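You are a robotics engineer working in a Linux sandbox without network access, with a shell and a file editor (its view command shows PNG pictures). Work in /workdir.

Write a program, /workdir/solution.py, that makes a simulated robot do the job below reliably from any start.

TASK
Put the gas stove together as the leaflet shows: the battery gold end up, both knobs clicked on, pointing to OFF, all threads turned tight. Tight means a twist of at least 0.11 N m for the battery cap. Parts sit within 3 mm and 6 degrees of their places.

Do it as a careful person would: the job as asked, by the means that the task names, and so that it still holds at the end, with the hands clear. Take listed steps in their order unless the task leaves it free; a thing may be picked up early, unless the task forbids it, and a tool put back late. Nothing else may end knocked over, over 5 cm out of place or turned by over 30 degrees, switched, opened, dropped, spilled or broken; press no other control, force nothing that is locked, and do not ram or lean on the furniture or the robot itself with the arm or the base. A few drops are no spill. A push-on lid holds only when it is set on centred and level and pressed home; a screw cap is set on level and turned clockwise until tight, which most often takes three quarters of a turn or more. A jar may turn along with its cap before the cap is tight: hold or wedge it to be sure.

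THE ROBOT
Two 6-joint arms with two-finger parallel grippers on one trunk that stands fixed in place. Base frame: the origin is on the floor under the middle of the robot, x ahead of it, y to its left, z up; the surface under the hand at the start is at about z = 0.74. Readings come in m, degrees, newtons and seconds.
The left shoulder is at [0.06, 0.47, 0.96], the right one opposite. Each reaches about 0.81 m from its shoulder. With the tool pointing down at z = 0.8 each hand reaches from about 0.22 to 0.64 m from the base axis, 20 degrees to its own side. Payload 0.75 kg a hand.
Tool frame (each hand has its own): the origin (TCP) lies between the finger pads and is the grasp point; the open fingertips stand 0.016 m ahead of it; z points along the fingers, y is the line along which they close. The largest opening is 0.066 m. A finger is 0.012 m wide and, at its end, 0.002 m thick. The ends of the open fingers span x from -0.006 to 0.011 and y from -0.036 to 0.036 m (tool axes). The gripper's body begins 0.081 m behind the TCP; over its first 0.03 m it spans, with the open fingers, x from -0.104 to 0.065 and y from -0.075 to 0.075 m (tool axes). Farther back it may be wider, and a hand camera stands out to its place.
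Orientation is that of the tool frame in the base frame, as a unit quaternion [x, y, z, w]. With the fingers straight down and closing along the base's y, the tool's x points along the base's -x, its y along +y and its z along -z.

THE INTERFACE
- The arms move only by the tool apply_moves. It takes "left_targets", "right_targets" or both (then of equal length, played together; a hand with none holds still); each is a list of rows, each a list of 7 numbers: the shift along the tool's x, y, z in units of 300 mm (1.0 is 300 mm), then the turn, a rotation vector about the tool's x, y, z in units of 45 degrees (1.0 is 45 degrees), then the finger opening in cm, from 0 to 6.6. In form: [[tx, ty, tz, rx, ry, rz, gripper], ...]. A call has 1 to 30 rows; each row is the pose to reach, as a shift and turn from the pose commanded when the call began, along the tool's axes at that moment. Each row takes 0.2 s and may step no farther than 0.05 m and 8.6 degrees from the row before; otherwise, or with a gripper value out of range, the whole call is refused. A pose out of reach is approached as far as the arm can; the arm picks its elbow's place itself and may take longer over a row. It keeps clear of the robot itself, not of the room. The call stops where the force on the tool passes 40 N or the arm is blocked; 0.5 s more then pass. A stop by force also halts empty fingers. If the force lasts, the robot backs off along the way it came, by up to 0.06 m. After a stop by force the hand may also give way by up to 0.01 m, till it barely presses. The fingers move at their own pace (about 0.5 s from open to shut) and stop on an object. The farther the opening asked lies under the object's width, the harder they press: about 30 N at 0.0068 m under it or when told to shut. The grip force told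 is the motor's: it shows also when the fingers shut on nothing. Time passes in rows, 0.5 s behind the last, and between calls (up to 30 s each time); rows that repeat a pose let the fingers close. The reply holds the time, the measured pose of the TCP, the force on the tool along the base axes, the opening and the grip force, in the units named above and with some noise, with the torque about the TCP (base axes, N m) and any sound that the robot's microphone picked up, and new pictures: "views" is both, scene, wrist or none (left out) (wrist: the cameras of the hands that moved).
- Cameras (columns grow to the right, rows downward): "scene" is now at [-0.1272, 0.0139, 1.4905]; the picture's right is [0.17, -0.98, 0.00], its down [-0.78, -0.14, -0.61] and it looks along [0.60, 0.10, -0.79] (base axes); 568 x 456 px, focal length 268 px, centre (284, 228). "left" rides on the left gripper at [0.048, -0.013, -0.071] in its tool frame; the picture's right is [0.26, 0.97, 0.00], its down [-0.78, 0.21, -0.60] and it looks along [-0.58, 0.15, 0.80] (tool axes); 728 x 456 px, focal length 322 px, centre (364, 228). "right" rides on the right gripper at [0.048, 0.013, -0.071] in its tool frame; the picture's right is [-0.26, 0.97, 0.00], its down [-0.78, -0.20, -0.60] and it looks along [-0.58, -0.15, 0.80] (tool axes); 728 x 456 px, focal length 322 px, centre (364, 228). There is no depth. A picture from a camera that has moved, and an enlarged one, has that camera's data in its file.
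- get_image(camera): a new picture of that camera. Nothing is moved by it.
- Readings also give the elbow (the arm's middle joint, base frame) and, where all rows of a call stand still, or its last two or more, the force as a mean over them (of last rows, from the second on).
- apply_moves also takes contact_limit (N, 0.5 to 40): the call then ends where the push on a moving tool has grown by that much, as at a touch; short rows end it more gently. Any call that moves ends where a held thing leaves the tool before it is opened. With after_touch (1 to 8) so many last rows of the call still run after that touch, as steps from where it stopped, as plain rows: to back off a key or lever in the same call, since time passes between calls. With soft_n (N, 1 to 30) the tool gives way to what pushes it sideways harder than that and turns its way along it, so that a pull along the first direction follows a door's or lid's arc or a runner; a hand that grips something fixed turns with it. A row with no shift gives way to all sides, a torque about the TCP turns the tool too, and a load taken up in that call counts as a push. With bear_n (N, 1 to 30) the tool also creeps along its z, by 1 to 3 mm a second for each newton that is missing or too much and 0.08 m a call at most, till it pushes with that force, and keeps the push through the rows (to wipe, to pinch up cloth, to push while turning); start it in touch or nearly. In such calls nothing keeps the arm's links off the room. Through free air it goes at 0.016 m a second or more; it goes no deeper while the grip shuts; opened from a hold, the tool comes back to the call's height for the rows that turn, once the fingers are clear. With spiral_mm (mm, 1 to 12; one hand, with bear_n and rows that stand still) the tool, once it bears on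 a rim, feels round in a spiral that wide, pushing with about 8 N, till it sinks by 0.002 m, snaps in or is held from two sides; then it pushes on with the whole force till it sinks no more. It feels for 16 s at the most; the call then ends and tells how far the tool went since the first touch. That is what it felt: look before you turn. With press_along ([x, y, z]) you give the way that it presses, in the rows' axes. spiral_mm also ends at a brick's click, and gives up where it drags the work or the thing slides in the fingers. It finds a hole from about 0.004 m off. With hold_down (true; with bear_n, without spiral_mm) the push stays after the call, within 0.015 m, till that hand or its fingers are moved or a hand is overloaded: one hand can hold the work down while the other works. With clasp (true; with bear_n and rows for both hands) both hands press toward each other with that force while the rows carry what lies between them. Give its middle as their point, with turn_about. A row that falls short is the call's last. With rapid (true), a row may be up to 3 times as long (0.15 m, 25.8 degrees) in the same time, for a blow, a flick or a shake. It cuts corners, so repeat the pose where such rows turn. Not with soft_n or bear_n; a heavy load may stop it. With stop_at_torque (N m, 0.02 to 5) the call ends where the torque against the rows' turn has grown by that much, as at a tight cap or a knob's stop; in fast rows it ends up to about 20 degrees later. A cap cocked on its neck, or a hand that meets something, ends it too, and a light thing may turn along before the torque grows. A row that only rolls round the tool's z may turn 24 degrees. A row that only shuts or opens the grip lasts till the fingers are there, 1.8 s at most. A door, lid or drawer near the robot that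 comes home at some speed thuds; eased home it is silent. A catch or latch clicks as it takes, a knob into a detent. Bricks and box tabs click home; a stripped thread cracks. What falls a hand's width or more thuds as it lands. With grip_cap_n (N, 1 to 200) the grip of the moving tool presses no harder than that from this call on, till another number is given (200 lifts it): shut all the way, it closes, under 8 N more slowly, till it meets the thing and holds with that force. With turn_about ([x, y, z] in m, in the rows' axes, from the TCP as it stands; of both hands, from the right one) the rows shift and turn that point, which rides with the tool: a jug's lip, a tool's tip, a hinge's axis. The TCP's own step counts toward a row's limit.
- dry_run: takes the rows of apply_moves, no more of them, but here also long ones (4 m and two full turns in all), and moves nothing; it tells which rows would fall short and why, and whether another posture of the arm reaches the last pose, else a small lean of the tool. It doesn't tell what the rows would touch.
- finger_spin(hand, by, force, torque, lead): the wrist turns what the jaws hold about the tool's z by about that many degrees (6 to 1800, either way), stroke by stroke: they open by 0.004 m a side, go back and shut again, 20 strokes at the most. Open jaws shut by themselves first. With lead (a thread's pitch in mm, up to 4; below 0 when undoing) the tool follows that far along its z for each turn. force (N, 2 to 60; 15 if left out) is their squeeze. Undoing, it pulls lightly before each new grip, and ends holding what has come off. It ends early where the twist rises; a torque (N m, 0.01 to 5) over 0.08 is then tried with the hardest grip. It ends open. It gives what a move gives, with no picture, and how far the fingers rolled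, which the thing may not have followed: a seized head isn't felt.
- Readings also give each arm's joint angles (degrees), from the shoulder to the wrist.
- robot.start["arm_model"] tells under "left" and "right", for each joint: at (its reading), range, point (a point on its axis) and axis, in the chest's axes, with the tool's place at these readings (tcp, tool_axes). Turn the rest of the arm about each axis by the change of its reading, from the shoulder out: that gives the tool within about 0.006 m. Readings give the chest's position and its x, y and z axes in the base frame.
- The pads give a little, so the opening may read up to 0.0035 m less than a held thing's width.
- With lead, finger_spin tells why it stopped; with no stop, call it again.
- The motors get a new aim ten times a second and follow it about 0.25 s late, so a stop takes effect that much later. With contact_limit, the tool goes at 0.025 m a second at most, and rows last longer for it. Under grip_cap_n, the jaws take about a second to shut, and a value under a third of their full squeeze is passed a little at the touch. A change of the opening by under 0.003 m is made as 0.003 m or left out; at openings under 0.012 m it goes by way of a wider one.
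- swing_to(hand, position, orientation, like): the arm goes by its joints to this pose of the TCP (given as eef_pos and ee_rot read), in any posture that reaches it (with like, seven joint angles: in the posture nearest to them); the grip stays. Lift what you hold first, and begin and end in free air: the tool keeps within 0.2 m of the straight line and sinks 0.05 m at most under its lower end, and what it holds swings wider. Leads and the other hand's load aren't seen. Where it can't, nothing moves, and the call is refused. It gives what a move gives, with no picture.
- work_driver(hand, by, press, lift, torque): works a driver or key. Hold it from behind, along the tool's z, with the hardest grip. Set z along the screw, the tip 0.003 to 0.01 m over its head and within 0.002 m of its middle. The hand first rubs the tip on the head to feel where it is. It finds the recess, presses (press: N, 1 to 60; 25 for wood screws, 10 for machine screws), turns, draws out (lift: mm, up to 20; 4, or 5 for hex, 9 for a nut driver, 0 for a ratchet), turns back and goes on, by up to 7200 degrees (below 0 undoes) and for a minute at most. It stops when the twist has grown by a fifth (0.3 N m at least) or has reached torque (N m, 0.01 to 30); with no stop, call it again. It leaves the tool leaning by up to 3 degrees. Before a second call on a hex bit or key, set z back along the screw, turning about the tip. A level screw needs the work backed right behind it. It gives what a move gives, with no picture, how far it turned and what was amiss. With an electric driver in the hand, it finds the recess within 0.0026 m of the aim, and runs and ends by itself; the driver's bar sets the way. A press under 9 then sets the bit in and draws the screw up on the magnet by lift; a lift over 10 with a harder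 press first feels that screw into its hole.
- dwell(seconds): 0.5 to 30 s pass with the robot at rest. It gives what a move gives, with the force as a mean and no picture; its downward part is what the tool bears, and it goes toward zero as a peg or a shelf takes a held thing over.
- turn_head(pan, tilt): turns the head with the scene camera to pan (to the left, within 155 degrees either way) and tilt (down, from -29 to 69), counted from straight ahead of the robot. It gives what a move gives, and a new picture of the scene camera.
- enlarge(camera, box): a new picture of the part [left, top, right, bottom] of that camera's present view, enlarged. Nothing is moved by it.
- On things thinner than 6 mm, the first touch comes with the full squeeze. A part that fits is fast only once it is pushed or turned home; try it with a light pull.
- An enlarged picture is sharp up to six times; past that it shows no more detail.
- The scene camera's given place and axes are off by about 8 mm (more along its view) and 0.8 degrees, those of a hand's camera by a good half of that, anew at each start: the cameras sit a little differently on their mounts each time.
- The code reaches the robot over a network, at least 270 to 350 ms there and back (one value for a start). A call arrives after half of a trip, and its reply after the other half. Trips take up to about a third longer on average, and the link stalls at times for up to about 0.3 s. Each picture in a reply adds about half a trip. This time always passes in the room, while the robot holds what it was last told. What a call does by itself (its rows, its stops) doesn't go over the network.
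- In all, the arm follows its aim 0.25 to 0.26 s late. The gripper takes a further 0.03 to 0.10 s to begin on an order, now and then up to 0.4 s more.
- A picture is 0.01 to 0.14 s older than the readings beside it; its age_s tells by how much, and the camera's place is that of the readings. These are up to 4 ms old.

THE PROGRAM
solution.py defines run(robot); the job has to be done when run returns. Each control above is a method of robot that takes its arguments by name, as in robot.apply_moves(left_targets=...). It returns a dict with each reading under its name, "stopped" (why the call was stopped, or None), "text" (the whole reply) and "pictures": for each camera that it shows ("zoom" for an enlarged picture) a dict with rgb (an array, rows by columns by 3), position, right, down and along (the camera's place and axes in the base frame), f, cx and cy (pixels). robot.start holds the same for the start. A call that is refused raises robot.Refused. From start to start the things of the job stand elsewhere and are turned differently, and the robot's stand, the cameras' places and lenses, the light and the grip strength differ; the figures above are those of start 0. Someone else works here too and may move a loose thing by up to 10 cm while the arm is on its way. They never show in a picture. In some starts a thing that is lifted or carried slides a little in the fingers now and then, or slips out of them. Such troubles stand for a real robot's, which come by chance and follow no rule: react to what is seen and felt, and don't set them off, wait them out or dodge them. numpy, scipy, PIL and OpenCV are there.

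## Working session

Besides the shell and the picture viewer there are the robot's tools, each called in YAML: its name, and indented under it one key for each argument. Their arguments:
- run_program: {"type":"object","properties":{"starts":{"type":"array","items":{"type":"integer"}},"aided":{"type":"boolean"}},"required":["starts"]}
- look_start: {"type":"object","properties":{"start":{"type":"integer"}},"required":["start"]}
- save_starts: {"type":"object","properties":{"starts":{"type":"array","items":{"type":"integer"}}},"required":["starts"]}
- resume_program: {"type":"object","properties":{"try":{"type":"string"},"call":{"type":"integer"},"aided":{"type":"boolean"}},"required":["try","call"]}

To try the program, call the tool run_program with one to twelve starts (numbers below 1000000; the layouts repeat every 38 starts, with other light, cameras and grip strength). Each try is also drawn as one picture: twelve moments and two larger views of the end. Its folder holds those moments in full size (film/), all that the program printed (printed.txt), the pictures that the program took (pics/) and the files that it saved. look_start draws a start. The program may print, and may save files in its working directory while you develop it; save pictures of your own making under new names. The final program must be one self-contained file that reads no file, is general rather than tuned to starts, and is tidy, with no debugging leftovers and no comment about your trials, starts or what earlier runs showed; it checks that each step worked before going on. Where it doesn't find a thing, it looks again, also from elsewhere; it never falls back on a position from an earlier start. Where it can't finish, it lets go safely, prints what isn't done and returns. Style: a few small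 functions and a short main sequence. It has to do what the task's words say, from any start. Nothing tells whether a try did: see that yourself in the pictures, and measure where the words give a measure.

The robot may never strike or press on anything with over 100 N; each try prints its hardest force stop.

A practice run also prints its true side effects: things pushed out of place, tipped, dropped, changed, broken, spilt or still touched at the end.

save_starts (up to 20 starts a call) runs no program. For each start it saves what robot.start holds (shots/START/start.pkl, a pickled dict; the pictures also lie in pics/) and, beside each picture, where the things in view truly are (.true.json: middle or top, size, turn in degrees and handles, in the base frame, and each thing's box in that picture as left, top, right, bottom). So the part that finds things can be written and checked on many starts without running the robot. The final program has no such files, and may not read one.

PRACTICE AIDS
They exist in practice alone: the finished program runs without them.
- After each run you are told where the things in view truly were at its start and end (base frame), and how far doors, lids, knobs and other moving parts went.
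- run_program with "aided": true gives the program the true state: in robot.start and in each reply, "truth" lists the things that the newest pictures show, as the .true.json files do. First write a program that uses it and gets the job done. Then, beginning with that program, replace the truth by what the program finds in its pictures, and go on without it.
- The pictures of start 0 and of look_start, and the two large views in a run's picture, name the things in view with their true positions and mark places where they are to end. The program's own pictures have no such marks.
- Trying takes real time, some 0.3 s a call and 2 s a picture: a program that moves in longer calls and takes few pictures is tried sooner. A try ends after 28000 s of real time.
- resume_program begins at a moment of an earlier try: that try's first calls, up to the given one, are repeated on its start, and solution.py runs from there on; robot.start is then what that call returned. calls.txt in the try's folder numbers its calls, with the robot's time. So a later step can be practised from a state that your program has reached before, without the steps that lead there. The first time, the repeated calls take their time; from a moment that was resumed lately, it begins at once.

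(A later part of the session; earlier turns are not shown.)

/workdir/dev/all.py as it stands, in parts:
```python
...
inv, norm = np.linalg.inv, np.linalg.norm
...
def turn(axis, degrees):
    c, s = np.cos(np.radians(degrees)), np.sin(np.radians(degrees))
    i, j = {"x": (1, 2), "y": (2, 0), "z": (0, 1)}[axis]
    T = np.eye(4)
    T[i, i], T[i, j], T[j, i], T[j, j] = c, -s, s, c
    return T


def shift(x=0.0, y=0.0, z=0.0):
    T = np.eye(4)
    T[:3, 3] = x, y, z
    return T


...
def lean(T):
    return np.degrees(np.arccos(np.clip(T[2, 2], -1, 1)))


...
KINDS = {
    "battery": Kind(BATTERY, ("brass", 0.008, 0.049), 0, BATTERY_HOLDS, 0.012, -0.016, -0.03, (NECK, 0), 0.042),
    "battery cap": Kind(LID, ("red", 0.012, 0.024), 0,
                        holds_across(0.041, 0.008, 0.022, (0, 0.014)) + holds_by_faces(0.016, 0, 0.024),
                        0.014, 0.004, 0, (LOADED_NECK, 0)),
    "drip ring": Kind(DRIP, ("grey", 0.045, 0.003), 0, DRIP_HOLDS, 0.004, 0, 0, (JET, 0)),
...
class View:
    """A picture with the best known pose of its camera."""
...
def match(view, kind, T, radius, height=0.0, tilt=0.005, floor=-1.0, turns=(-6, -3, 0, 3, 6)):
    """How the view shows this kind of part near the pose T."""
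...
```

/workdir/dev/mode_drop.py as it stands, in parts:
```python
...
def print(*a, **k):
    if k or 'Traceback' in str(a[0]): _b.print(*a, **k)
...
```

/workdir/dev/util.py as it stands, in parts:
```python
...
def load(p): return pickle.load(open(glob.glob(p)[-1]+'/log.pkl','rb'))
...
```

```bash
cd /workdir && cat src/3_pictures.py src/4_arm.py
```

```text
# ---------------------------------------------------------------- pictures

def camera_pose(picture):
    T = shift(*picture["position"])
    axes = np.stack([picture["right"], picture["down"], picture["along"]], 1)
    T[:3, :3] = Rotation.from_matrix(axes).as_matrix()
    return T


class View:
    """A picture with the best known pose of its camera."""

    def __init__(self, picture, pose):
        self.pose, self.f = pose, picture["f"]
        self.centre = np.array([picture["cx"], picture["cy"]])
        self.rgb = picture["rgb"]
        self.tone = cv2.GaussianBlur(np.sqrt(self.rgb.astype(np.float32) + 4), (0, 0), 0.8)
        self.clear = np.pad(np.ones(np.subtract(self.rgb.shape[:2], 6), np.uint8), 3)
        self.slopes = {}

    def pixel(self, points):
        p = carry(inv(self.pose), points)
        return p[..., :2] / np.maximum(p[..., 2:], 1e-3) * self.f + self.centre

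    def ground(self, pixels, z):
        rays = np.insert((pixels - self.centre) / self.f, 2, 1, axis=-1) @ self.pose[:3, :3].T
        return self.pose[:3, 3] + rays * (z - self.pose[2, 3]) / np.minimum(rays[..., 2:], -1e-6)

    def sample(self, image, pixels):
        grid = np.float32(pixels - 0.5).reshape(-1, pixels.shape[-2], 2)
        values = cv2.remap(image, grid, None, cv2.INTER_LINEAR, borderMode=cv2.BORDER_REPLICATE)
        return values.reshape(pixels.shape[:-1] + image.shape[2:])

    def shows(self, points, patch=1):
        pixels = np.clip(self.pixel(points), 0, np.subtract(self.clear.shape[::-1], 1)).astype(int)
        return (self.clear & patch)[pixels[..., 1], pixels[..., 0]] > 0

    def normals(self, T, edges):
        at = self.pixel(carry(T, edges[:, :3]))
        along = self.pixel(carry(T, edges[:, :3] + 1e-4 * edges[:, 3:6])) - at
        along /= norm(along, axis=1, keepdims=True) + 1e-12
        return at, along @ [[0, 1], [-1, 0]]

    def nearest_edges(self, T, edges, reach):
        """For each sample the place, normal and strength of the picture's edge next to it, and whether it is in view."""
        at, across = self.normals(T, edges)
        steps = np.arange(-reach - 1, reach + 1.1, 0.5)
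        comb = at[:, None] + steps[:, None] * across[:, None]
        lanes = [self.sample(self.tone, comb + k * across[:, None, ::-1] * [1, -1]) for k in (-1, 0, 1)]
        slope = sum(lane[:, 2:] - lane[:, :-2] for lane in lanes) / 3
        size = norm(slope, axis=2) / 1.73 * (slope.sum(2) * edges[:, 6:7] >= 0)
        peak = (size[:, 1:-1] >= size[:, 2:]) & (size[:, 1:-1] > size[:, :-2])
        strength = peak * np.maximum(size[:, 1:-1] - norm(lanes[2] - lanes[0], axis=2)[:, 2:-2] / 1.73 - 0.05, 0)
        rows, best = np.arange(len(at)), (strength * np.exp(-0.5 * (steps[2:-2] / (0.6 * reach)) ** 2)).argmax(1)
        a, b, c = (size[rows, best + k] for k in range(3))
        offset = steps[best + 2] + np.clip(0.25 * (a - c) / np.minimum(a - 2 * b + c, -1e-6), -0.5, 0.5)
        seen = self.sample(self.clear, comb[:, [0, len(steps) // 2, -1]]).all(1)
        return at + offset[:, None] * across, across, strength[rows, best] * seen, seen

    def hide(self, points):
        """Leaves out the part of the picture that lies behind the hull of the points."""
        hull = cv2.convexHull(np.int32(np.clip(self.pixel(points), -9000, 9000)))
        cv2.polylines(cv2.fillConvexPoly(self.clear, hull, 0), [hull], True, 0, 5)
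        self.slopes = {}

    def changes(self, before, points):
        """Leaves out all that is as in an earlier picture; gives the points that lie in each of the largest patches left."""
        changed = cv2.dilate(np.uint8(cv2.GaussianBlur(abs(self.tone - before.tone).max(2), (0, 0), 2) > 0.6), np.ones((13, 13)))
        contours = cv2.findContours(changed, cv2.RETR_EXTERNAL, cv2.CHAIN_APPROX_SIMPLE)[0]
        inside = [self.shows(points, cv2.fillConvexPoly(0 * changed, cv2.convexHull(contour), 1))
                  for contour in sorted(contours, key=cv2.contourArea, reverse=True)[:12]]
        self.clear &= changed
        return [some for some in inside if some.any()][:5]

    def blur(self, T, size):
        """A length at the pose T in pixels, to the nearest half."""
        return round(2 * float(np.clip(size * self.f / norm(T[:3, 3] - self.pose[:3, 3]), 0.5, 4))) / 2

    def scan(self, T, edges, offsets, blur):
        """How well the picture's edges follow the given ones (the silhouette most), for each offset of the pose T."""
        if blur not in self.slopes:
            tone = cv2.GaussianBlur(self.tone, (0, 0), blur)
            dx, dy = (cv2.Sobel(tone, -1, *way) * (blur + 0.8) / 8 for way in ((1, 0), (0, 1)))
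            xx, yy, xy = (dx * dx).mean(2), (dy * dy).mean(2), (dx * dy).mean(2)
            self.slopes[blur] = np.dstack([xx - yy, 2 * xy]) * (self.clear / (xx + yy + 0.03))[..., None]
        across = self.normals(T, edges)[1]
        doubled = np.stack([across[:, 0] ** 2 - across[:, 1] ** 2, 2 * across[:, 0] * across[:, 1]], 1)
        pixels = self.pixel(carry(T, edges[:, :3]) + offsets[:, None])
        return np.average((self.sample(self.slopes[blur], pixels) * doubled).sum(2), 1, 1 + edges[:, 7])

    def holes(self):
        """Places on the hob's plane of dark round spots as large as the holes for the pan supports."""
        grey = self.tone.mean(2) ** 2
        dark = grey < 0.55 * cv2.morphologyEx(grey, cv2.MORPH_CLOSE, np.ones((45, 45), np.uint8))
        found = []
        for contour in cv2.findContours(np.uint8(dark), cv2.RETR_LIST, cv2.CHAIN_APPROX_NONE)[0]:
            rim = self.ground(contour[:, 0] + 0.5, HOB)
            radii = norm(rim - rim.mean(0), axis=1)
            if len(rim) > 7 and 0.0022 < radii.mean() < 0.0065 and radii.std() < 0.25 * radii.mean():
                found.append(rim.mean(0))
        return np.reshape(found, (-1, 3))


def fit(view, outline, T, slack, reaches=(5, 3, 2, 2)):
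    """Moves the pose T, within its slack, until the outline lies on the view's edges.

    Returns the pose, its information matrix and the share of the outline that was found.
    """
    start, x, prior = T, np.zeros(6), np.diag(np.maximum(slack, 1e-6) ** -2.0)
    for reach in reaches:
        edges = outline(carry(inv(T), view.pose[:3, 3]))
        found, across, strength, seen = view.nearest_edges(T, edges, reach)
        weight = np.minimum(strength / 0.3, 1)
        miss, *moved = [((view.pixel(carry(start @ twist(x + dx), edges[:, :3])) - found) * across).sum(1)
                        for dx in np.vstack([np.zeros(6), 1e-5 * np.eye(6)])]
        J, dx = (moved - miss).T / 1e-5, np.zeros(6)
        for scale in reach * np.array([1, 0.5, 0.3, 0.25, 0.25]):
            w = weight / (1 + ((miss + J @ dx) / scale) ** 2) ** 2
            information = J.T @ (J * w[:, None]) + prior
            dx = -np.linalg.solve(information, J.T @ (w * miss) + prior @ x)
        x = x + dx
        T = start @ twist(x)
    return T, information, (weight * (abs(miss + J @ dx) < 1)).sum() / max(seen.sum(), 1)


def support_of(view, outline, T):
    """The share of the outline, or of its silhouette alone, that the view shows at the pose T."""
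    edges = outline(carry(inv(T), view.pose[:3, 3]))
    _, _, strength, seen = view.nearest_edges(T, edges, 1)
    return max(np.minimum(strength[some] / 0.15, 1).sum() / max(seen[some].sum(), 0.3 * some.sum(), 1)
               for some in (edges[:, 7] > 0, edges[:, 7] >= 0))


def refine(view, outline, poses, offsets, slack):
    """The best fit of the outline from among the poses with their offsets, and how well it is seen."""
    def doubt(T):
        return 15 * abs(T[2, 3] - poses[0][2, 3])

    outlines = [outline(carry(inv(T), view.pose[:3, 3])) for T in poses]
    coarse, fine = view.blur(poses[0], 0.0008), view.blur(poses[0], 0.0003)
    scores = np.array([view.scan(T, edges[::1 + len(edges) // 200], offsets, coarse) for T, edges in zip(poses, outlines)])
    scores -= 10 * abs(offsets[:, 2])
    nudges, starts = grid(*[np.linspace(-0.001, 0.001, 5)] * 3) * (np.ptp(offsets, axis=0) > 0), []
    while len(starts) < 10 and scores.max() > -1:
        k, j = np.unravel_index(scores.argmax(), scores.shape)
        closer = view.scan(poses[k], outlines[k], offsets[j] + nudges, fine)
        start = shift(*offsets[j] + nudges[closer.argmax()]) @ poses[k]
        starts.append((doubt(start) - closer.max(), start))
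        scores[k, norm(offsets - offsets[j], axis=1) < 0.0024] = -1
    fits = [fit(view, outline, T, slack, (3, 2, 2))[0] for _, T in sorted(starts, key=lambda entry: entry[0])[:3]]
    return max(((T, support_of(view, outline, T)) for T in fits), key=lambda entry: entry[1] - doubt(entry[0]))


def match_holes(view, stove, reach):
    """The stove's pose as this view has it, roughly, from the holes in its top."""
    spots, holes = view.holes(), carry(stove, HOLES)
    guesses = [s - h for s in spots for h in holes if norm(s - h) < reach]
    if not guesses:
        return stove, 0

    def gaps(guess):
        return norm(spots[:, None] - holes - guess, axis=2)

    guess = max(guesses, key=lambda g: np.exp(-(gaps(g).min(0) / 0.015) ** 2).sum() - 0.3 * norm(g) / reach)
    paired = gaps(guess).min(0) < 0.03
    pixels = view.pixel(spots[gaps(guess).argmin(0)[paired]])
    eye = view.pose

    def moved(x):
        return shift(*guess) @ eye @ twist(x) @ inv(eye) @ stove

    def misfit(x):
        return np.r_[(view.pixel(carry(moved(x), HOLES[paired])) - pixels).ravel(), x[:3] / 0.01, x[3:] / 0.05]

    result = least_squares(misfit, np.zeros(6), loss="soft_l1")
    return moved(result.x), int((norm(result.fun[:-6].reshape(-1, 2), axis=1) < 4).sum())


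def locate_stove(view, stove, reach):
    """The bare stove's pose, its information matrix, the share of its edges seen and the number of holes."""
    rough, holes = match_holes(view, stove, reach)
    return *fit(view, bare_hob, rough, [0.01] * 3 + [0.05] * 3, (8, 5, 3, 2, 2)), holes


def locate_leaflet(view, stove):
    """The pose, as it is to the stove, of the leaflet that leans behind it, and how well it is seen."""
    edges = np.pad(np.vstack([line(a, b, 30) for a, b in zip(LEAFLET, np.roll(LEAFLET, 1, 0))]), ((0, 0), (0, 1)))
    poses = [stove @ shift(0.22, 0, TABLE - HOB) @ turn("z", angle) for angle in range(-24, 25, 2)]
    offsets = grid(np.arange(-0.1, 0.1, 0.004), np.arange(-0.2, 0.2, 0.004), [0])
    view.hide(carry(stove, STOVE_EDGES[:, :3]))
    pose, share = refine(view, lambda eye: edges, poses, offsets, [0.01, 0.01, 0.002, 0.002, 0.002, 0.05])
    return inv(stove) @ pose, share


def table_view(robot, overview, pose):
    """The head camera's enlarged pictures of the table, joined into one."""
    height, width = overview["rgb"].shape[:2]
    corners = View(overview, pose).pixel([(x, y, TABLE) for x in (0.2, 0.92) for y in (-0.68, 0.72)])
    left, top = np.maximum(corners.min(0), 0).astype(int)
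    right, bottom = np.minimum(corners.max(0), (width, height)).astype(int)
    w, h = width / ZOOM, height / ZOOM
    joined = {"rgb": np.zeros((ZOOM * height, ZOOM * width, 3), np.uint8)}
    joined.update({key: ZOOM * overview[key] for key in ("f", "cx", "cy")})
    for u in np.linspace(left, right - w, int(np.ceil((right - left) / (w - 4)))):
        for v in np.linspace(top, bottom - h, int(np.ceil((bottom - top) / (h - 4)))):
            tile = robot.enlarge(camera="scene", box=[u, v, u + w, v + h])["pictures"]["zoom"]
            k = joined["f"] / tile["f"]
            warp = np.array([[k, 0, joined["cx"] - k * (tile["cx"] - 0.5) - 0.5],
                             [0, k, joined["cy"] - k * (tile["cy"] - 0.5) - 0.5]])
            cv2.warpAffine(tile["rgb"], warp, (ZOOM * width, ZOOM * height), joined["rgb"], cv2.INTER_LINEAR,
                           cv2.BORDER_TRANSPARENT)
    return View(joined, pose)


# ---------------------------------------------------------------- arms

FRICTION = np.array([0.21, 0.7, 0.35, 0.12, 0.03, 0.25])     # degrees by which a moving joint trails its aim


class Arm:
    """One arm, driven in true poses: its joint offsets, sag and friction are made up for."""

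    def __init__(self, robot, side):
        self.robot, self.side = robot, side
        self.offsets, self.mount_error, self.trail = np.zeros((3, 6))
        self.grip, self.droop, self.sightings, self.fingertips = OPEN, np.zeros(3), [], None
        self.held = None                # the pose of the part in the fingers, in the tool's frame
        self.snapped = False
        self.take(robot.start)
        self.mount = inv(self.read) @ camera_pose(robot.start["pictures"][side])
        self.anchor()

    def take(self, reply):
        self.reply = reply
        self.read = shift(*reply[self.side + "_eef_pos"])
        self.read[:3, :3] = Rotation.from_quat(reply[self.side + "_ee_rot"]).as_matrix()
        self.joints = inverse(self.side, self.read)
        self.width = reply[self.side + "_width"]
        self.force = np.array(reply[self.side + "_wrist_force"])
        self.torque = reply[self.side + "_wrist_torque"][2]
        self.snapped |= "snap" in reply["text"].partition("heard:")[2]

    @property
    def pose(self):
        return forward(self.side, self.joints + self.offsets)

    def sag(self, q):
        reach = forward(self.side, q) @ [0, 0, -0.1, 1]
        return np.array([0, 2.3 * norm(reach[:2] - shoulder(self.side)[:2]), 0.6, 0, 0.1, 0])

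    def anchor(self):
        """An absolute command to stay, after which the arm's aim is known again."""
        self.aim, self.wanted = forward(self.side, self.joints - self.sag(self.joints)), self.joints
        try:
            self.take(self.robot.swing_to(hand=self.side, position=self.aim[:3, 3].tolist(),
                                          orientation=Rotation.from_matrix(self.aim[:3, :3]).as_quat().tolist()))
            self.adrift = False
        except self.robot.Refused:
            self.adrift = True

    def send(self, aims, **options):
        """Plays the aims, 30 at a time."""
        for first in range(0, len(aims), 30):
            steps = [untwist(inv(self.aim) @ aim) for aim in aims[first:first + 30]]
            rows = [[*map(float, s[:3] / 0.3), *map(float, np.degrees(s[3:]) / 45), 100 * self.grip] for s in steps]
            self.take(self.robot.apply_moves(**{self.side + "_targets": rows}, **options))
            self.aim = aims[first:first + 30][-1]
            if self.reply["stopped"]:
                note("STOPPED", self.reply["stopped"])
                self.aim, self.wanted = self.read, self.joints
                raise Trouble(self.reply["stopped"])
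            if "out of reach" in self.reply["text"]:
                note("OUT OF REACH", self.reply["text"][-200:])
                self.anchor()
                raise Trouble("a pose was out of reach")

    def move(self, *goals, step=0.035, angle=7.0, rest=0, learn=0.0, **options):
        """Straight from goal to goal; the share learn of the miss at the end is made up for from then on."""
        aims, pose = [self.aim], shift(*self.droop) @ forward(self.side, self.wanted + self.offsets)
        for goal in goals:
            for pose in [eased(self.side, T) for T in between(pose, goal, step, angle)]:
                q = inverse(self.side, shift(*-self.droop) @ pose) - self.offsets
                self.trail, self.wanted = np.clip(self.trail + 4 * (q - self.wanted), -FRICTION, FRICTION), q
                aims += between(aims[-1], forward(self.side, q - self.sag(q) + self.trail), 0.048, 8.4)
        self.send(aims[1:] + aims[-1:] * rest, **options)
        self.droop = np.clip(self.droop + learn * (self.pose - pose)[:3, 3], -0.012, 0.012)

    def settle(self, goal, within=0.001, tries=4):
        """Goes to a goal close by and mends the miss."""
        for _ in range(tries):
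            self.move(goal, step=0.008, angle=3, learn=0.6)
            if norm((self.pose - goal)[:3, 3] * [1, 1, 0.5]) < within:
                break
        note("  settle", _ + 1, (self.pose - goal)[:3, 3] * 1e3)

    def set_grip(self, width, **options):
        self.grip = max(width, 0.0)
        self.send([self.aim] * 3, **options)

    def look(self, with_fingers=False):
        picture = self.robot.get_image(camera=self.side)["pictures"][self.side]
        view = View(picture, self.pose @ self.mount @ twist(self.mount_error))
        for side in () if with_fingers else (1, -1):
            knuckle = grid((-0.022, 0.027), side * (self.width / 2 + np.array([0, 0.038])), (-0.05, -0.037))
            for points in finger(self.width, side, (-0.0005, 0.055)), knuckle:
                view.hide(carry(self.pose, points))
        return view


def parked(side):
    return tool((0.30, 0.47 * SIDE[side], 1.13))


def sight_fingers(arm, view):
    """Measures where the camera sits from the open fingers in its picture."""
    edges = np.vstack([finger_edges(1), finger_edges(-1)])
    nominal = view.pose @ inv(arm.mount)
    fits = [fit(view, lambda eye: edges, nominal @ shift(*offset), [0.005] * 3 + [0.003] * 3, (20, 10, 5, 3, 2))
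            for offset in grid((-0.005, 0, 0.005), (-0.003, 0.003), (-0.006, 0, 0.006))]
    pose, _, share = max(fits, key=lambda result: result[2])
    note("fingers", arm.side, share, untwist(inv(nominal) @ pose)[:3] * 1e3)
    if share > 0.6:
        arm.fingertips = list(carry(inv(view.pose) @ pose, (0.004, 0, 0.016)))


def sight_stove(arm, stove):
    view = arm.look()
    pose, information, share, holes = locate_stove(view, stove, 0.055)
    note("  hob", holes, share, (pose - stove)[:3, 3] * 1e3)
    trusted = holes >= 3 or holes >= 1 and share > 0.45
    if trusted:
        about_tool = inv(pose) @ arm.pose
        play = [untwist(about_tool @ twist(v) @ inv(about_tool)) for v in np.diag([0.0005] * 3 + [0.0015] * 3)]
        whiten = inv(np.linalg.cholesky(inv(information) + np.transpose(play) @ play))
        arm.sightings.append((arm.joints, inv(view.pose) @ pose, whiten))
    return trusted


def calibrate(arms, stove):
    """Joint offsets, camera mounts and the stove's place that explain what the hands' cameras saw."""
    def unpack(x):
        for k, arm in enumerate(arms):
            arm.offsets, arm.mount_error = x[12 * k:12 * k + 6], x[12 * k + 6:12 * k + 12]
        return shift(x[-3], x[-2], HOB) @ turn("z", x[-1])

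    def misfit(x):
        placed, out = unpack(x), [(x - mean) / spread]
        for arm in arms:
            mount = arm.mount @ twist(arm.mount_error)
            if arm.fingertips:
                out.append((carry(mount, arm.fingertips) - (0.004, 0, 0.016)) / 0.0005)
            for q, seen, whiten in arm.sightings:
                out.append(whiten @ untwist(inv(forward(arm.side, q + arm.offsets) @ mount @ seen) @ placed))
        return np.concatenate(out)

    spread = np.r_[np.tile([1, 1, 1, 2, 2, 3] + [0.005] * 3 + [0.005] * 3, len(arms)), 0.02, 0.02, 1]
    mean = np.r_[np.zeros(12 * len(arms)), stove[:2, 3], heading(stove)]
    start = np.r_[np.concatenate([np.r_[arm.offsets, arm.mount_error] for arm in arms]), mean[-3:]]
    return unpack(least_squares(misfit, start, x_scale=spread, loss="soft_l1", max_nfev=15).x)
```

```bash
cd /workdir && cat build.sh dev/heldtest.py dev/rp.py dev/kp.py dev/inspget.py dev/mode_resume.py dev/wrap.py dev/ed.py; ls dev/*.pkl | head -40; ls
```

```text
#!/bin/bash
cd /workdir; cat $(ls src/*.py | LC_ALL=C sort) > dev/all.py; cat dev/all.py dev/wrap.py $1 > solution.py; python -m py_compile solution.py
import sys,pickle,glob
ns={}; exec(open('/workdir/dev/rp.py').read(),ns)
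exec(open('/workdir/dev/all.py').read())
np.set_printoptions(suppress=True,linewidth=200,precision=1)
for f in sorted(glob.glob('/workdir/dev/held_*.pkl')):
    E=pickle.load(open(f,'rb')); L=ns['loadrun'](E[0]['run'])
    for e in E:
        view=View(ns['getpic'](L,e['call']),e['pose']); view.clear=cv2.imdecode(e['clear'],0); shape=KINDS[e['name']].shape
        expected, span = e['tool']@e['held'], np.arange(-0.009, 0.0091, 0.0015)
        slack = [0.002, 0.002, 0.002, 0.04, 0.04, 0.03 * (shape in (KNOB, SUPPORT))]
        pose, share = refine(view, shape.outline, [expected], np.zeros((1, 3)), slack)
        if share<.8:
            tips = e['tool'] @ shift(0.004, 0, 0.012)
            poses = [tips @ turn("y", pitch) @ turn("x", bank) @ inv(tips) @ expected for pitch in (0, -5, 5, -10, 10, -16, 16) for bank in (0, -3, 3, -8, 8)]
            other, better = refine(view, shape.outline, poses, grid(span, [0], span) @ e['tool'][:3, :3].T, slack)
            d=(other-pose)[:3,3]; ray=pose[:3,3]-view.pose[:3,3]; ray/=norm(ray)
            if better>share+.1 and norm(d)>.0015: print(e['run'][-3:],e['call'],e['name'],'%.2f %.2f'%(share,better),(inv(expected)@pose)[:3,3]*1e3,(inv(expected)@other)[:3,3]*1e3,np.degrees(untwist(inv(expected)@other)[3:5]).round(),'along %.1f across %.1f'%(d@ray*1e3,norm(d-d@ray*ray)*1e3))
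# offline replay helpers
exec(open('/workdir/dev/util.py').read())
class Replay:
    class Refused(Exception): pass
    class End(Exception): pass
    def __init__(s,L): s.L=L; s.i=0; s.start=s._rep(0)
    def _rep(s,i):
        r=dict(s.L[i][2]); r['pictures']={k:getpic(s.L,i,k) for k in r['pictures']}; return r
    def __getattr__(s,name):
        def call(**kw):
            s.i+=1
            if s.i>=len(s.L): raise Replay.End()
            assert s.L[s.i][0]==name,(s.i,s.L[s.i][0],name)
            return s._rep(s.i)
        return call
def run_code(run):
    d=sorted(glob.glob('/workdir/runs/'+run))[-1]
    return open(d+'/solution.py').read().split('# ---- development wrapper')[0]
def last_reading(L,i):
    while 'left_eef_pos' not in L[i][2]: i-=1
    return L[i][2]
def view_at(L,i,arms,scene=None):
    cam=L[i][1].get('camera')
    pic=getpic(L,i)
    if cam=='scene': return View(pic,scene.pose)
    a=arms[cam]; a.take(last_reading(L,i)); return a.look(pic)
def overlay(view,T,E,im=None,col=(0,255,0),scale=1):
    im=cv2.resize(view.rgb,None,fx=scale,fy=scale,interpolation=cv2.INTER_CUBIC) if im is None else im
    for u,v in view.pixel(carry(T,E[:,:3]))*scale:
        if 1<=u<im.shape[1]-1 and 1<=v<im.shape[0]-1: im[int(v-.5):int(v-.5)+2,int(u-.5):int(u-.5)+2]=col
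    return im
def note(*a): pass
# kept trace inputs
exec(open('/workdir/dev/all.py').read().replace('def run(','def _run('))
_code=open('/workdir/dev/all.py').read()
exec(open('/workdir/dev/util.py').read()); exec(_code)
def note(*a): pass
def show(*a): pass
def kept(pat,name=None):
    out=[]
    for d in sorted(glob.glob('/workdir/runs/'+pat)):
        if not os.path.exists(d+'/kept.pkl'): continue
        L=loadrun(d)
        for k in pickle.load(open(d+'/kept.pkl','rb')):
            if name and name not in k['name']: continue
            k['pic']=list(L[k['call']][2]['pictures'].values())[0]; k['run']=d[-11:].split('/')[-1]
            n=k['name']; c=[t for t in L[0][2]['truth'] if t['name']=='gas stove'][0]['centre']
            tr=[t for t in k['truth'] or [] if t['name'].split()[-1]==n.split()[-1] and t['name'].split()[0] in (n.split()[0],'igniter','stove')]
            k['true']=None
            if len(k['spots']):
                for t in tr:
                    if norm(k['spots'][:,:2]-t['centre'][:2],axis=1).min()<0.012: k['true']=t
            out.append(k)
    return out
def kview(k):
    p=dict(k['pic']); p['rgb']=np.ascontiguousarray(cv2.imread(p['file'])[...,::-1]); v=View(p,k['pose']); v.clear=cv2.imdecode(k['clear'],0); return v
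def draw(v,shape,T,im=None,col=(0,255,0)):
    im=(255*(v.rgb/255.)**.7).astype('u1') if im is None else im
    if T is not None:
        for u,w in v.pixel(carry(T,shape.outline(carry(inv(T),v.pose[:3,3]))[:,:3])): cv2.circle(im,(int(u),int(w)),1,col,-1)
    return im
import sys
ns={}; exec(open('/workdir/dev/rp.py').read(),ns)
import pickle,cv2,io,contextlib
run=sys.argv[1]; L=ns['loadrun'](run); g={}; exec(ns['run_code'](run),g)
R=ns['Replay'](L); out=[]; last=[None]
for n in ('show','keep','head_check','heard'): g[n]=lambda *a:None
def note(*a): last[0]=a
def show(view,shape,pose,floor=None):
    if last[0][0]=='  inspect': out.append(dict(run=run,call=R.i,pose=view.pose,clear=cv2.imencode('.png',view.clear)[1],seen=pose,name=last[0][1],share=last[0][2]))
g['note']=note; g['show']=show
try:
    with contextlib.redirect_stdout(io.StringIO()): g['run'](R)
except Exception as e: print(run,'ended',repr(e)[:80])
pickle.dump(out,open('/workdir/dev/insp_%s.pkl'%run,'wb')); print(run,len(out),end='; ')

_ns = {}; exec(open('/workdir/dev/rp.py').read(), _ns)
class _Joined:
    def __init__(s, live):
        s.old = _ns['Replay'](_ns['loadrun']('/workdir/runs/' + RUN)); s.live = live; s.start = s.old.start; s.Refused = live.Refused
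    def __getattr__(s, name):
        return getattr(s.old if s.old.i < CALL else s.live, name)
_run2 = run
def run(robot):
    global STEPS
    STEPS_ALL = list(STEPS); fp = fit_part; n = [0]
    def limited(*a):
        if len(_LOG) > CALL: n[0] += 1
        if n[0] > MORE: raise Trouble('enough')
        return fp(*a)
    globals()['fit_part'] = limited
    _run2(_Joined(robot))
RUN, CALL, MORE = '019_start103', 69, 1


# ---- development wrapper
import pickle as _pickle, traceback as _tb, time as _time, zlib as _zlib
_LOG = []
_NOTES = open('notes.txt', 'w')
class _Rec:
    def __init__(s, r): s._r = r; s.start = r.start; s.Refused = r.Refused; s._add('start', {}, r.start)
    def _add(s, name, kw, rep):
        d = {k: v for k, v in rep.items() if k != 'pictures'}
        d['pictures'] = {k: {**{a: b for a, b in p.items() if a != 'rgb'}, 'crc': _zlib.crc32(np.ascontiguousarray(p['rgb']).tobytes())} for k, p in (rep.get('pictures') or {}).items()}
        _LOG.append((name, kw, d))
    def __getattr__(s, name):
        def call(**kw):
            rep = getattr(s._r, name)(**kw); s._add(name, kw, rep); return rep
        return call
def note(*a):
    np.set_printoptions(suppress=True, linewidth=200, precision=2)
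    print('[%d]' % (len(_LOG) - 1), *[round(float(x), 4 if abs(x) < .1 else 2) if isinstance(x, float) else x for x in a], file=_NOTES, flush=True)
_run = run
def run(robot):
    try: _run(_Rec(robot))
    except Exception: print(_tb.format_exc())
    finally: _pickle.dump(_LOG, open('log.pkl', 'wb'))
_SHOWN = []
def show(view, shape, T, floor=-1.0):
    _SHOWN.append((len(_LOG) - 1, view.pixel(carry(T, shape.outline(carry(inv(T), view.pose[:3, 3]), floor)[:, :3])).astype('f4')))
    _pickle.dump(_SHOWN, open('shown.pkl', 'wb'))

def heard(reply):
    return [l for l in reply['text'].split('\n') if 'heard' in l]
def head_check(bench, kind, seat):
    name = [n for n in KINDS if KINDS[n] is kind][0]
    tr = [t for t in _LOG[-1][2].get('truth', []) if t['name'].split()[-1] == name.split()[-1] and t['name'].split()[0] in (name.split()[0], 'igniter', 'stove')]
    c = [t for t in bench.robot.start.get('truth', []) if t['name'] == 'gas stove']
    if tr and c:
        place = np.array([c[0]['centre'][0], c[0]['centre'][1] + .011, HOB]) + (inv(bench.stove) @ seat)[:3, 3] + [0, 0, kind.shape.height / 2]
        t = min(tr, key=lambda t: norm(t['centre'] - place))
        note('  TRUE', (t['centre'] - place) * 1e3, t['tilt'], t['yaw'])
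_KEPT = []
def keep(view, name, spots, seat):
    _KEPT.append(dict(call=len(_LOG) - 1, name=name, spots=spots.astype('f4'), seat=seat, pose=view.pose, clear=cv2.imencode('.png', view.clear)[1], truth=_LOG[-1][2].get('truth')))
    _pickle.dump(_KEPT, open('kept.pkl', 'wb'))
def sub(p, old, new, n=1):
    p='/workdir/'+p; s=open(p).read(); assert old in s, (p, old); open(p,'w').write(s.replace(old,new,n))
def span(p, a, b, new):
    p='/workdir/'+p; s=open(p).read(); i=s.index(a); j=s.index(b,i) if b else len(s); open(p,'w').write(s[:i]+new+s[j:])
G,SH,PI,SE,AR,BE,HA=['src/'+n+'.py' for n in ('1_geometry','2_shapes','3_pictures','3b_search','4_arm','5_bench','6_handling')]
dev/a1.pkl
dev/a2.pkl
dev/a6.pkl
dev/cases_011_start77.pkl
dev/cases_011_start78.pkl
dev/cases_011_start82.pkl
dev/cases_012_start84.pkl
dev/cases_012_start85.pkl
dev/cases_012_start86.pkl
dev/cases_012_start87.pkl
dev/cases_012_start88.pkl
dev/cases_012_start89.pkl
dev/cases_012_start90.pkl
dev/cases_012_start91.pkl
dev/held_019_start97.pkl
dev/held_019_start98.pkl
dev/held_020_start103.pkl
dev/held_020_start105.pkl
dev/held_020_start106.pkl
dev/held_023_start112.pkl
dev/held_023_start114.pkl
dev/held_023_start115.pkl
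dev/held_023_start117.pkl
dev/held_023_start118.pkl
dev/hz.pkl
dev/insp_024_start120.pkl
dev/insp_024_start130.pkl
dev/insp_024_start132.pkl
dev/insp_024_start139.pkl
dev/insp_024_start145.pkl
dev/insp_024_start146.pkl
dev/insp_024_start148.pkl
dev/insp_024_start152.pkl
dev/leaflets.pkl
dev/st.pkl
__pycache__
build.sh
dev
pics
runs
shots
solution.py
src
src_bak1
src_bak2
src_bak3
src_bak4
src_bak5
src_bak6
src_bak7
start0
```

```bash
cd /workdir && export OMP_NUM_THREADS=1 && cat > dev/fliptest.py <<'E'
import sys,pickle,glob
ns={}; exec(open('/workdir/dev/rp.py').read(),ns)
exec(open('/workdir/dev/all.py').read())
def note(*a): pass
np.set_printoptions(suppress=True,linewidth=200,precision=1)
import time
R={}
for f in sorted(glob.glob('/workdir/dev/insp_024*.pkl')):
    E=pickle.load(open(f,'rb')); L=ns['loadrun'](E[0]['run'])
    for e in E:
        view=View(ns['getpic'](L,e['call']),e['pose']); view.clear=cv2.imdecode(e['clear'],0); kind=KINDS[e['name']]
        if kind.shape.wide: continue
        T=e['seen']; half=shift(z=kind.shape.height/2)
        t=time.time()
        a=match(view,kind,T,0.003,0.0015,turns=[0]); b=match(view,kind,T@half@turn('x',180)@inv(half),0.009,0.0075,turns=[0])
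        R.setdefault(e['name'],[]).append('%s:%d l%d %.2f/%.2f %d/%d'%(e['run'][-3:],e['call'],lean(T),a.share,b.share,a.evidence,b.evidence))
for n in R: print(n, ' | '.join(R[n]))
print(time.time()-t)
E
python dev/fliptest.py
```

```text
battery 120:60 l0 0.90/0.00 33/30 | 130:69 l0 0.00/0.00 -48/-40 | 130:87 l0 0.93/0.00 41/33 | 132:61 l0 0.90/0.00 39/27 | 139:60 l0 0.92/0.00 29/24 | 145:69 l0 0.93/0.26 48/33 | 146:69 l0 0.83/0.00 29/23 | 148:60 l0 0.97/0.00 53/38 | 148:82 l0 0.96/0.00 39/28 | 152:70 l0 0.91/0.39 46/35
battery cap 120:88 l0 0.88/0.82 21/3 | 130:116 l0 0.86/0.93 18/4 | 132:87 l0 0.80/0.81 31/5 | 132:103 l0 0.84/0.95 30/11 | 139:84 l0 0.85/0.80 23/0 | 145:100 l0 0.96/0.87 27/7 | 146:97 l0 0.78/0.90 24/10 | 148:106 l0 0.77/0.83 28/6 | 148:125 l0 0.82/0.74 29/1 | 152:96 l0 0.83/0.68 31/-6
large base 120:282 l0 0.75/0.66 48/7 | 120:300 l0 0.72/0.65 40/13 | 130:321 l0 0.79/0.55 57/3 | 130:339 l0 0.88/0.78 75/22 | 132:244 l0 0.86/0.86 60/17 | 139:253 l0 0.77/0.63 46/3 | 145:239 l0 0.93/0.70 80/16 | 145:255 l0 0.78/0.56 55/6 | 146:244 l0 0.88/0.87 65/19 | 148:286 l0 0.89/0.85 64/15 | 152:297 l0 0.83/0.68 59/9 | 152:316 l0 0.81/0.61 60/7
small base 120:332 l0 0.77/0.60 46/7 | 120:353 l0 0.90/0.74 68/19 | 120:373 l0 0.78/0.60 46/6 | 130:366 l0 0.81/0.64 52/12 | 130:383 l0 0.76/0.58 45/4 | 132:273 l0 0.93/0.91 62/18 | 139:278 l0 0.85/0.70 56/10 | 145:281 l0 0.81/0.75 53/13 | 146:280 l0 0.74/0.59 41/6 | 146:297 l0 0.66/0.27 27/-20 | 148:313 l0 0.86/0.86 51/14 | 148:410 l0 0.80/0.59 51/3 | 148:431 l0 0.81/0.66 52/14 | 152:347 l0 0.90/0.79 66/20
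large flame ring 120:398 l0 0.90/0.77 60/-6 | 120:414 l0 0.82/0.68 41/-19 | 130:412 l0 0.88/0.70 56/-5 | 130:429 l0 0.90/0.77 60/0 | 132:297 l0 0.85/0.70 60/-19 | 132:315 l0 0.88/0.76 61/0 | 139:303 l0 0.84/0.72 50/-14 | 139:322 l0 0.97/0.79 61/-2 | 145:311 l0 0.88/0.71 59/-6 | 145:328 l0 0.93/0.81 59/6 | 146:329 l0 0.84/0.71 56/-2 | 146:346 l0 0.86/0.71 59/-7 | 148:455 l0 0.88/0.71 53/-4 | 148:473 l0 0.94/0.82 69/7 | 152:378 l0 0.86/0.73 59/-2 | 152:394 l0 0.92/0.79 63/2 | 152:421 l0 0.96/0.77 72/2
small flame ring 120:446 l0 0.88/0.71 59/1 | 120:466 l0 0.92/0.76 53/-1 | 130:460 l0 0.89/0.77 54/4 | 130:478 l0 0.91/0.78 52/1 | 132:345 l0 0.95/0.72 56/-3 | 132:363 l0 0.90/0.72 55/1 | 139:351 l0 0.92/0.77 55/3 | 139:369 l0 0.86/0.69 49/0 | 145:360 l0 0.93/0.86 59/3 | 146:377 l0 0.94/0.78 60/-1 | 148:504 l0 0.96/0.75 73/10 | 148:524 l0 0.92/0.75 57/-1 | 152:455 l0 0.95/0.79 55/0
large burner cap 120:495 l0 0.98/0.98 30/5 | 120:512 l0 1.00/1.00 21/0 | 130:509 l0 0.93/0.91 18/5 | 130:527 l0 0.93/0.92 26/3 | 132:389 l0 0.95/0.94 34/3 | 132:407 l0 0.90/0.91 24/0 | 139:393 l0 0.93/0.93 18/4 | 139:410 l0 0.89/0.88 27/1 | 139:499 l0 0.83/0.85 25/0 | 145:391 l0 0.97/0.97 26/6 | 146:413 l0 0.78/0.82 16/1 | 148:554 l0 0.92/0.91 32/-2 | 148:572 l0 0.94/0.94 20/2 | 152:490 l0 0.91/0.91 14/4 | 152:506 l0 0.90/0.90 20/3
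small burner cap 120:546 l0 0.89/0.89 13/0 | 120:566 l0 0.87/0.73 18/0 | 120:588 l178 0.69/0.27 10/3 | 120:611 l90 0.54/0.36 2/-16 | 120:634 l16 0.83/0.56 24/-9 | 120:674 l20 0.63/0.41 4/-16 | 130:556 l0 0.94/0.94 14/1 | 130:574 l0 0.97/0.97 16/4 | 132:434 l0 0.91/0.82 29/-8 | 132:451 l0 0.94/0.94 14/0 | 139:527 l0 0.92/0.92 22/0 | 139:546 l0 0.94/0.94 19/1 | 145:422 l0 0.68/0.47 12/-16 | 146:444 l0 0.95/0.94 16/3 | 148:606 l0 0.88/0.73 27/-4 | 148:631 l1 0.94/0.94 20/29 | 148:653 l0 0.97/0.97 15/31 | 148:693 l0 0.92/0.85 16/20 | 148:733 l0 0.81/0.84 3/24 | 148:771 l0 0.99/0.75 16/13 | 148:808 l0 0.78/0.75 5/20 | 148:846 l2 0.92/0.92 4/19 | 148:927 l0 0.75/0.70 9/8 | 148:967 l0 0.95/0.88 15/22 | 148:1004 l0 0.88/0.87 4/28 | 148:1044 l0 0.93/0.93 5/32 | 152:539 l0 0.82/0.72 12/-5
knob 120:761 l0 0.87/0.28 52/-13 | 120:794 l0 0.93/0.77 51/11 | 130:659 l0 0.92/0.50 53/-2 | 130:694 l0 0.93/0.45 41/-4 | 132:534 l0 0.81/0.30 47/-14 | 132:563 l0 0.87/0.44 35/-4 | 139:623 l0 0.80/0.32 48/-15 | 139:656 l0 0.92/0.49 46/-1 | 145:502 l0 0.90/0.48 44/-1 | 145:533 l0 0.83/0.35 55/-13 | 146:551 l0 0.88/0.65 45/10 | 146:584 l0 0.82/0.37 51/-9 | 148:1123 l0 0.84/0.33 57/-15 | 148:1156 l0 0.95/0.77 49/13 | 152:632 l0 0.89/0.42 53/-6 | 152:666 l0 0.86/0.53 49/-1
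0.14946985244750977
```

```bash
cd /workdir && cat dev/n.sh; grep -n -E "TROUBLE|trace|leads|  at |sits small burner|plan small burner|inspect small burner" runs/024_start148/notes.txt | cut -c1-260 | head -60
```

```text
#!/bin/bash
# n.sh RUN from to [width]
echo "== $1"; grep -v -E "settle|wiggle|\] stove |stroke|  seat " /workdir/runs/$1/notes.txt | awk -F'[][]' -v a=$2 -v b=$3 '$2>=a && $2<=b' | sed 's/array//g; s/  */ /g' | cut -c1-${4:-165}
48:[68] TROUBLE battery stopped in row 5 (left hand): the held thing left the tool; the commanded pose is now the measured one
50:[76] leads [(array([ 246.07, -127.54,  776.41]), 1, 1.0, 55)]
51:[78] trace battery [ 246.07 -127.54  776.41] [(array([ 252.25, -128.39,  764.77]), 0, 0.83, 94)]
52:[80] trace battery [ 249.06 -128.8   764.01] [(array([ 252.15, -127.53,  764.61]), 0, 0.81, 94)]
53:[80]   at [ 252.4  -128.37  764.77] 0.0
218:[396] TROUBLE small base it does not go in
220:[404] leads [(array([391.69, 521.15, 751.3 ]), 1, 0.91, 55)]
221:[406] trace small base [391.69 521.15 751.3 ] [(array([390.59, 520.51, 752.64]), 1, 0.8, 111)]
222:[408] trace small base [383.44 526.97 751.84] [(array([391.18, 519.76, 752.71]), 0, 0.8, 110)]
223:[408]   at [390.69 520.59 752.65] 0.0
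323:[603] plan small burner cap left relay 4.5 (0, 0, 0) 10 [247.6 276.1 740. ] 0 [371.98  -0.05 810.  ] 0
324:[606]   inspect small burner cap 0.87 [1.29 0.88 1.33] turn [ 0.   -0.05  0.  ]
330:[615] TROUBLE small burner cap stopped in row 5 (left hand): the held thing left the tool; the commanded pose is now the measured one
332:[623] leads [(array([189.38, 281.41, 784.62]), 36, 0.7, 4)]
333:[625] trace small burner cap [189.38 281.41 784.62] [(array([210.09, 298.45, 745.33]), 9, 0.78, 11)]
334:[627] trace small burner cap [248.89 276.98 749.33] [(array([209.97, 298.16, 744.14]), 5, 1.0, 14)]
335:[627]   at [209.97 298.16 744.14] 5.14
336:[627] plan small burner cap left relay 6.9 (0, 0, 0) 20 [210.31 297.53 736.18] 5 [371.98  -0.05 810.  ] 0
337:[631]   inspect small burner cap 0.93 [0.64 1.08 0.06] turn [-4.46 -0.33 -0.  ]
345:[650] plan small burner cap right direct 0.3 (0, 0, 0) 10 [371.98  -0.05 810.  ] 0 [ 487.   -135.04  842.  ] 0
346:[653]   inspect small burner cap 0.97 [ 2.59 -0.27 -3.84] turn [0.01 0.01 0.  ]
359:[678]   sits small burner cap 0.99 [ 5.63  3.31 -0.01] lean 1.67 turn -0.0 12.36 22.92
360:[678] TROUBLE small burner cap it does not sit right
362:[685] leads [(array([ 515.84, -137.05,  829.17]), 164, 0.74, 16)]
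363:[687] trace small burner cap [ 515.84 -137.05  829.17] [(array([ 490.18, -131.46,  851.33]), 1, 0.86, 20)]
364:[689] trace small burner cap [ 487.   -135.04  850.  ] [(array([ 490.12, -131.65,  852.65]), 2, 0.87, 30)]
365:[689]   at [ 489.89 -131.77  852.66] 0.0
366:[691]   sits small burner cap 0.99 [ 5.64  3.31 -0.01] lean 1.7 turn -0.0 12.9 24.25
367:[691] plan small burner cap right direct 0.5 (0, 0, 0) 20 [ 489.89 -131.77  844.66] 0 [ 487.   -135.04  842.  ] 0
368:[693]   inspect small burner cap 0.9 [-0.31  0.14  0.23] turn [ 0.01 -0.01 -0.  ]
381:[718]   sits small burner cap 0.95 [ 2.07  0.58 -0.01] lean 1.28 turn -0.0001 6.95 21.46
382:[718] TROUBLE small burner cap it does not sit right
384:[725] leads [(array([ 494.13, -135.47,  846.25]), 161, 0.83, 17)]
385:[727] trace small burner cap [ 494.13 -135.47  846.25] [(array([ 486.1 , -134.26,  852.15]), 1, 0.88, 30)]
386:[729] trace small burner cap [ 487.   -135.04  850.  ] [(array([ 485.95, -134.28,  853.38]), 4, 0.93, 28)]
387:[729]   at [ 485.92 -134.33  852.15] 0.0
388:[731]   sits small burner cap 0.91 [2.22 0.61 0.  ] lean 0.94 turn -0.0 7.74 24.98
389:[731] plan small burner cap right direct 0.6 (0, 0, 0) 0 [ 485.92 -134.33  844.15] 0 [ 487.   -135.04  842.  ] 0
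390:[733]   inspect small burner cap 0.77 [0.   0.06 0.86] turn [-0.   -0.01 -0.  ]
403:[756]   sits small burner cap 1.0 [ 4.12 -1.    0.01] lean 2.1 turn -0.0001 9.27 28.73
404:[756] TROUBLE small burner cap it does not sit right
406:[763] leads [(array([ 526.72, -143.84,  817.65]), 175, 1.0, 26)]
407:[765] trace small burner cap [ 526.72 -143.84  817.65] [(array([ 490.02, -133.27,  845.53]), 16, 0.73, 17)]
408:[767] trace small burner cap [ 487.   -135.04  850.  ] [(array([ 488.87, -135.69,  852.16]), 3, 0.93, 41)]
409:[767]   at [ 489.2  -135.46  852.17] 0.0
410:[769]   sits small burner cap 1.0 [ 4.16 -0.87  0.02] lean 2.21 turn -0.0 8.74 27.12
411:[769] plan small burner cap right direct 1.1 (0, 0, 0) 30 [ 489.2  -135.46  844.17] 0 [ 487.   -135.04  842.  ] 0
412:[771]   inspect small burner cap 0.99 [-0.43 -0.24 -0.97] turn [-0.    0.01 -0.  ]
425:[793]   sits small burner cap 0.8 [ 1.33 -0.4   0.02] lean 3.61 turn -0.0001 9.22 19.98
426:[793] TROUBLE small burner cap it does not sit right
428:[800] leads [(array([ 515.55, -141.73,  821.68]), 9, 0.98, 21)]
429:[802] trace small burner cap [ 515.55 -141.73  821.68] [(array([ 486.17, -135.04,  851.77]), 30, 0.9, 34)]
430:[804] trace small burner cap [ 487.   -135.04  850.  ] [(array([ 485.09, -135.11,  852.86]), 3, 0.87, 40)]
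431:[804]   at [ 485.3  -134.78  852.87] 0.0
432:[806]   sits small burner cap 0.85 [ 1.31 -0.36  0.02] lean 3.45 turn -0.0 8.02 19.66
433:[806] plan small burner cap right direct 1.6 (0, 0, 0) 10 [ 485.3  -134.78  844.87] 0 [ 487.   -135.04  842.  ] 0
434:[808]   inspect small burner cap 0.78 [-0.84 -0.73 -0.15] turn [-0.01 -0.02 -0.  ]
447:[830]   sits small burner cap 0.96 [ 2.9  -0.2   0.01] lean 2.18 turn 0.0 11.0 27.49
448:[830] TROUBLE small burner cap it does not sit right
450:[837] leads [(array([ 497.11, -136.76,  842.86]), 2, 0.96, 29)]
```

```bash
cd /workdir && python - <<'E'
import glob,re,numpy as np
R={}
for f in sorted(glob.glob('runs/0[12]*/notes.txt')):
    if int(f[5:8])<16: continue
    L=open(f).read().split('\n')
    for i,l in enumerate(L):
        m=re.match(r'\[(\d+)\]\s+sits ([a-z ]+) ([\d.]+) \[(.*)\] lean (\S+) turn (\S+) (\S+) (\S+)$',l)
        if m and not ('start148' in f and 'small burner' in l):
            R.setdefault(m[2],[]).append((round(float(m[7])-float(m[8]),1),float(m[7]),f[5:17],m[1]))
for n in R:
    a=sorted(R[n]); print(n,len(a),'median',a[len(a)//2][0],a[:4])
E
```

```text
battery 46 median 31.3 [(26.8, 20.89, '020_start104', '79'), (27.2, 18.6, '020_start106', '80'), (27.3, 17.2, '020_start105', '87'), (27.8, 17.87, '016_start94/', '82')]
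battery cap 49 median 12.2 [(-4.4, 16.55, '016_start92/', '210'), (-3.1, 19.58, '016_start93/', '245'), (-2.8, 18.49, '016_start92/', '288'), (-2.1, 18.93, '016_start92/', '244')]
drip ring 97 median 114.9 [(-23.8, -16.25, '017_start4/n', '350'), (51.6, 73.58, '016_start95/', '208'), (56.3, 79.76, '016_start92/', '372'), (59.6, 78.66, '016_start95/', '187')]
large base 48 median 47.9 [(30.9, 38.91, '024_start120', '327'), (31.7, 34.68, '018_start20/', '289'), (36.9, 41.8, '024_start148', '307'), (40.5, 58.21, '019_start100', '276')]
small base 45 median 37.0 [(17.8, 30.04, '024_start120', '392'), (21.1, 33.27, '024_start146', '321'), (22.4, 37.73, '016_start93/', '394'), (25.8, 34.4, '016_start92/', '460')]
large flame ring 48 median 39.0 [(27.3, 38.13, '018_start4/n', '521'), (31.5, 43.19, '017_start4/n', '549'), (32.9, 42.38, '023_start116', '386'), (32.9, 42.91, '016_start92/', '504')]
small flame ring 44 median 27.9 [(12.5, 37.0, '024_start146', '400'), (21.3, 42.41, '019_start101', '424'), (21.4, 40.09, '018_start15/', '629'), (21.7, 38.29, '024_start120', '490')]
large burner cap 49 median 10.5 [(6.6, 18.81, '018_start15/', '696'), (6.7, 17.26, '018_start20/', '529'), (7.2, 17.49, '024_start120', '541'), (7.5, 19.81, '017_start0/n', '644')]
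small burner cap 49 median 8.0 [(2.7, 14.8, '018_start15/', '770'), (3.6, 16.01, '024_start120', '699'), (4.1, 15.64, '024_start130', '597'), (4.2, 11.53, '018_start20/', '656')]
pan support 99 median 520.0 [(28.3, -320.18, '017_start4/n', '829'), (90.6, -206.05, '017_start13/', '895'), (189.0, -79.09, '016_start92/', '788'), (207.7, -51.86, '016_start92/', '722')]
knob 91 median 47.7 [(33.5, 39.83, '024_start152', '658'), (33.8, 30.98, '017_start0/n', '841'), (34.5, 33.68, '017_start0/n', '786'), (34.5, 43.35, '018_start6/n', '923')]
```

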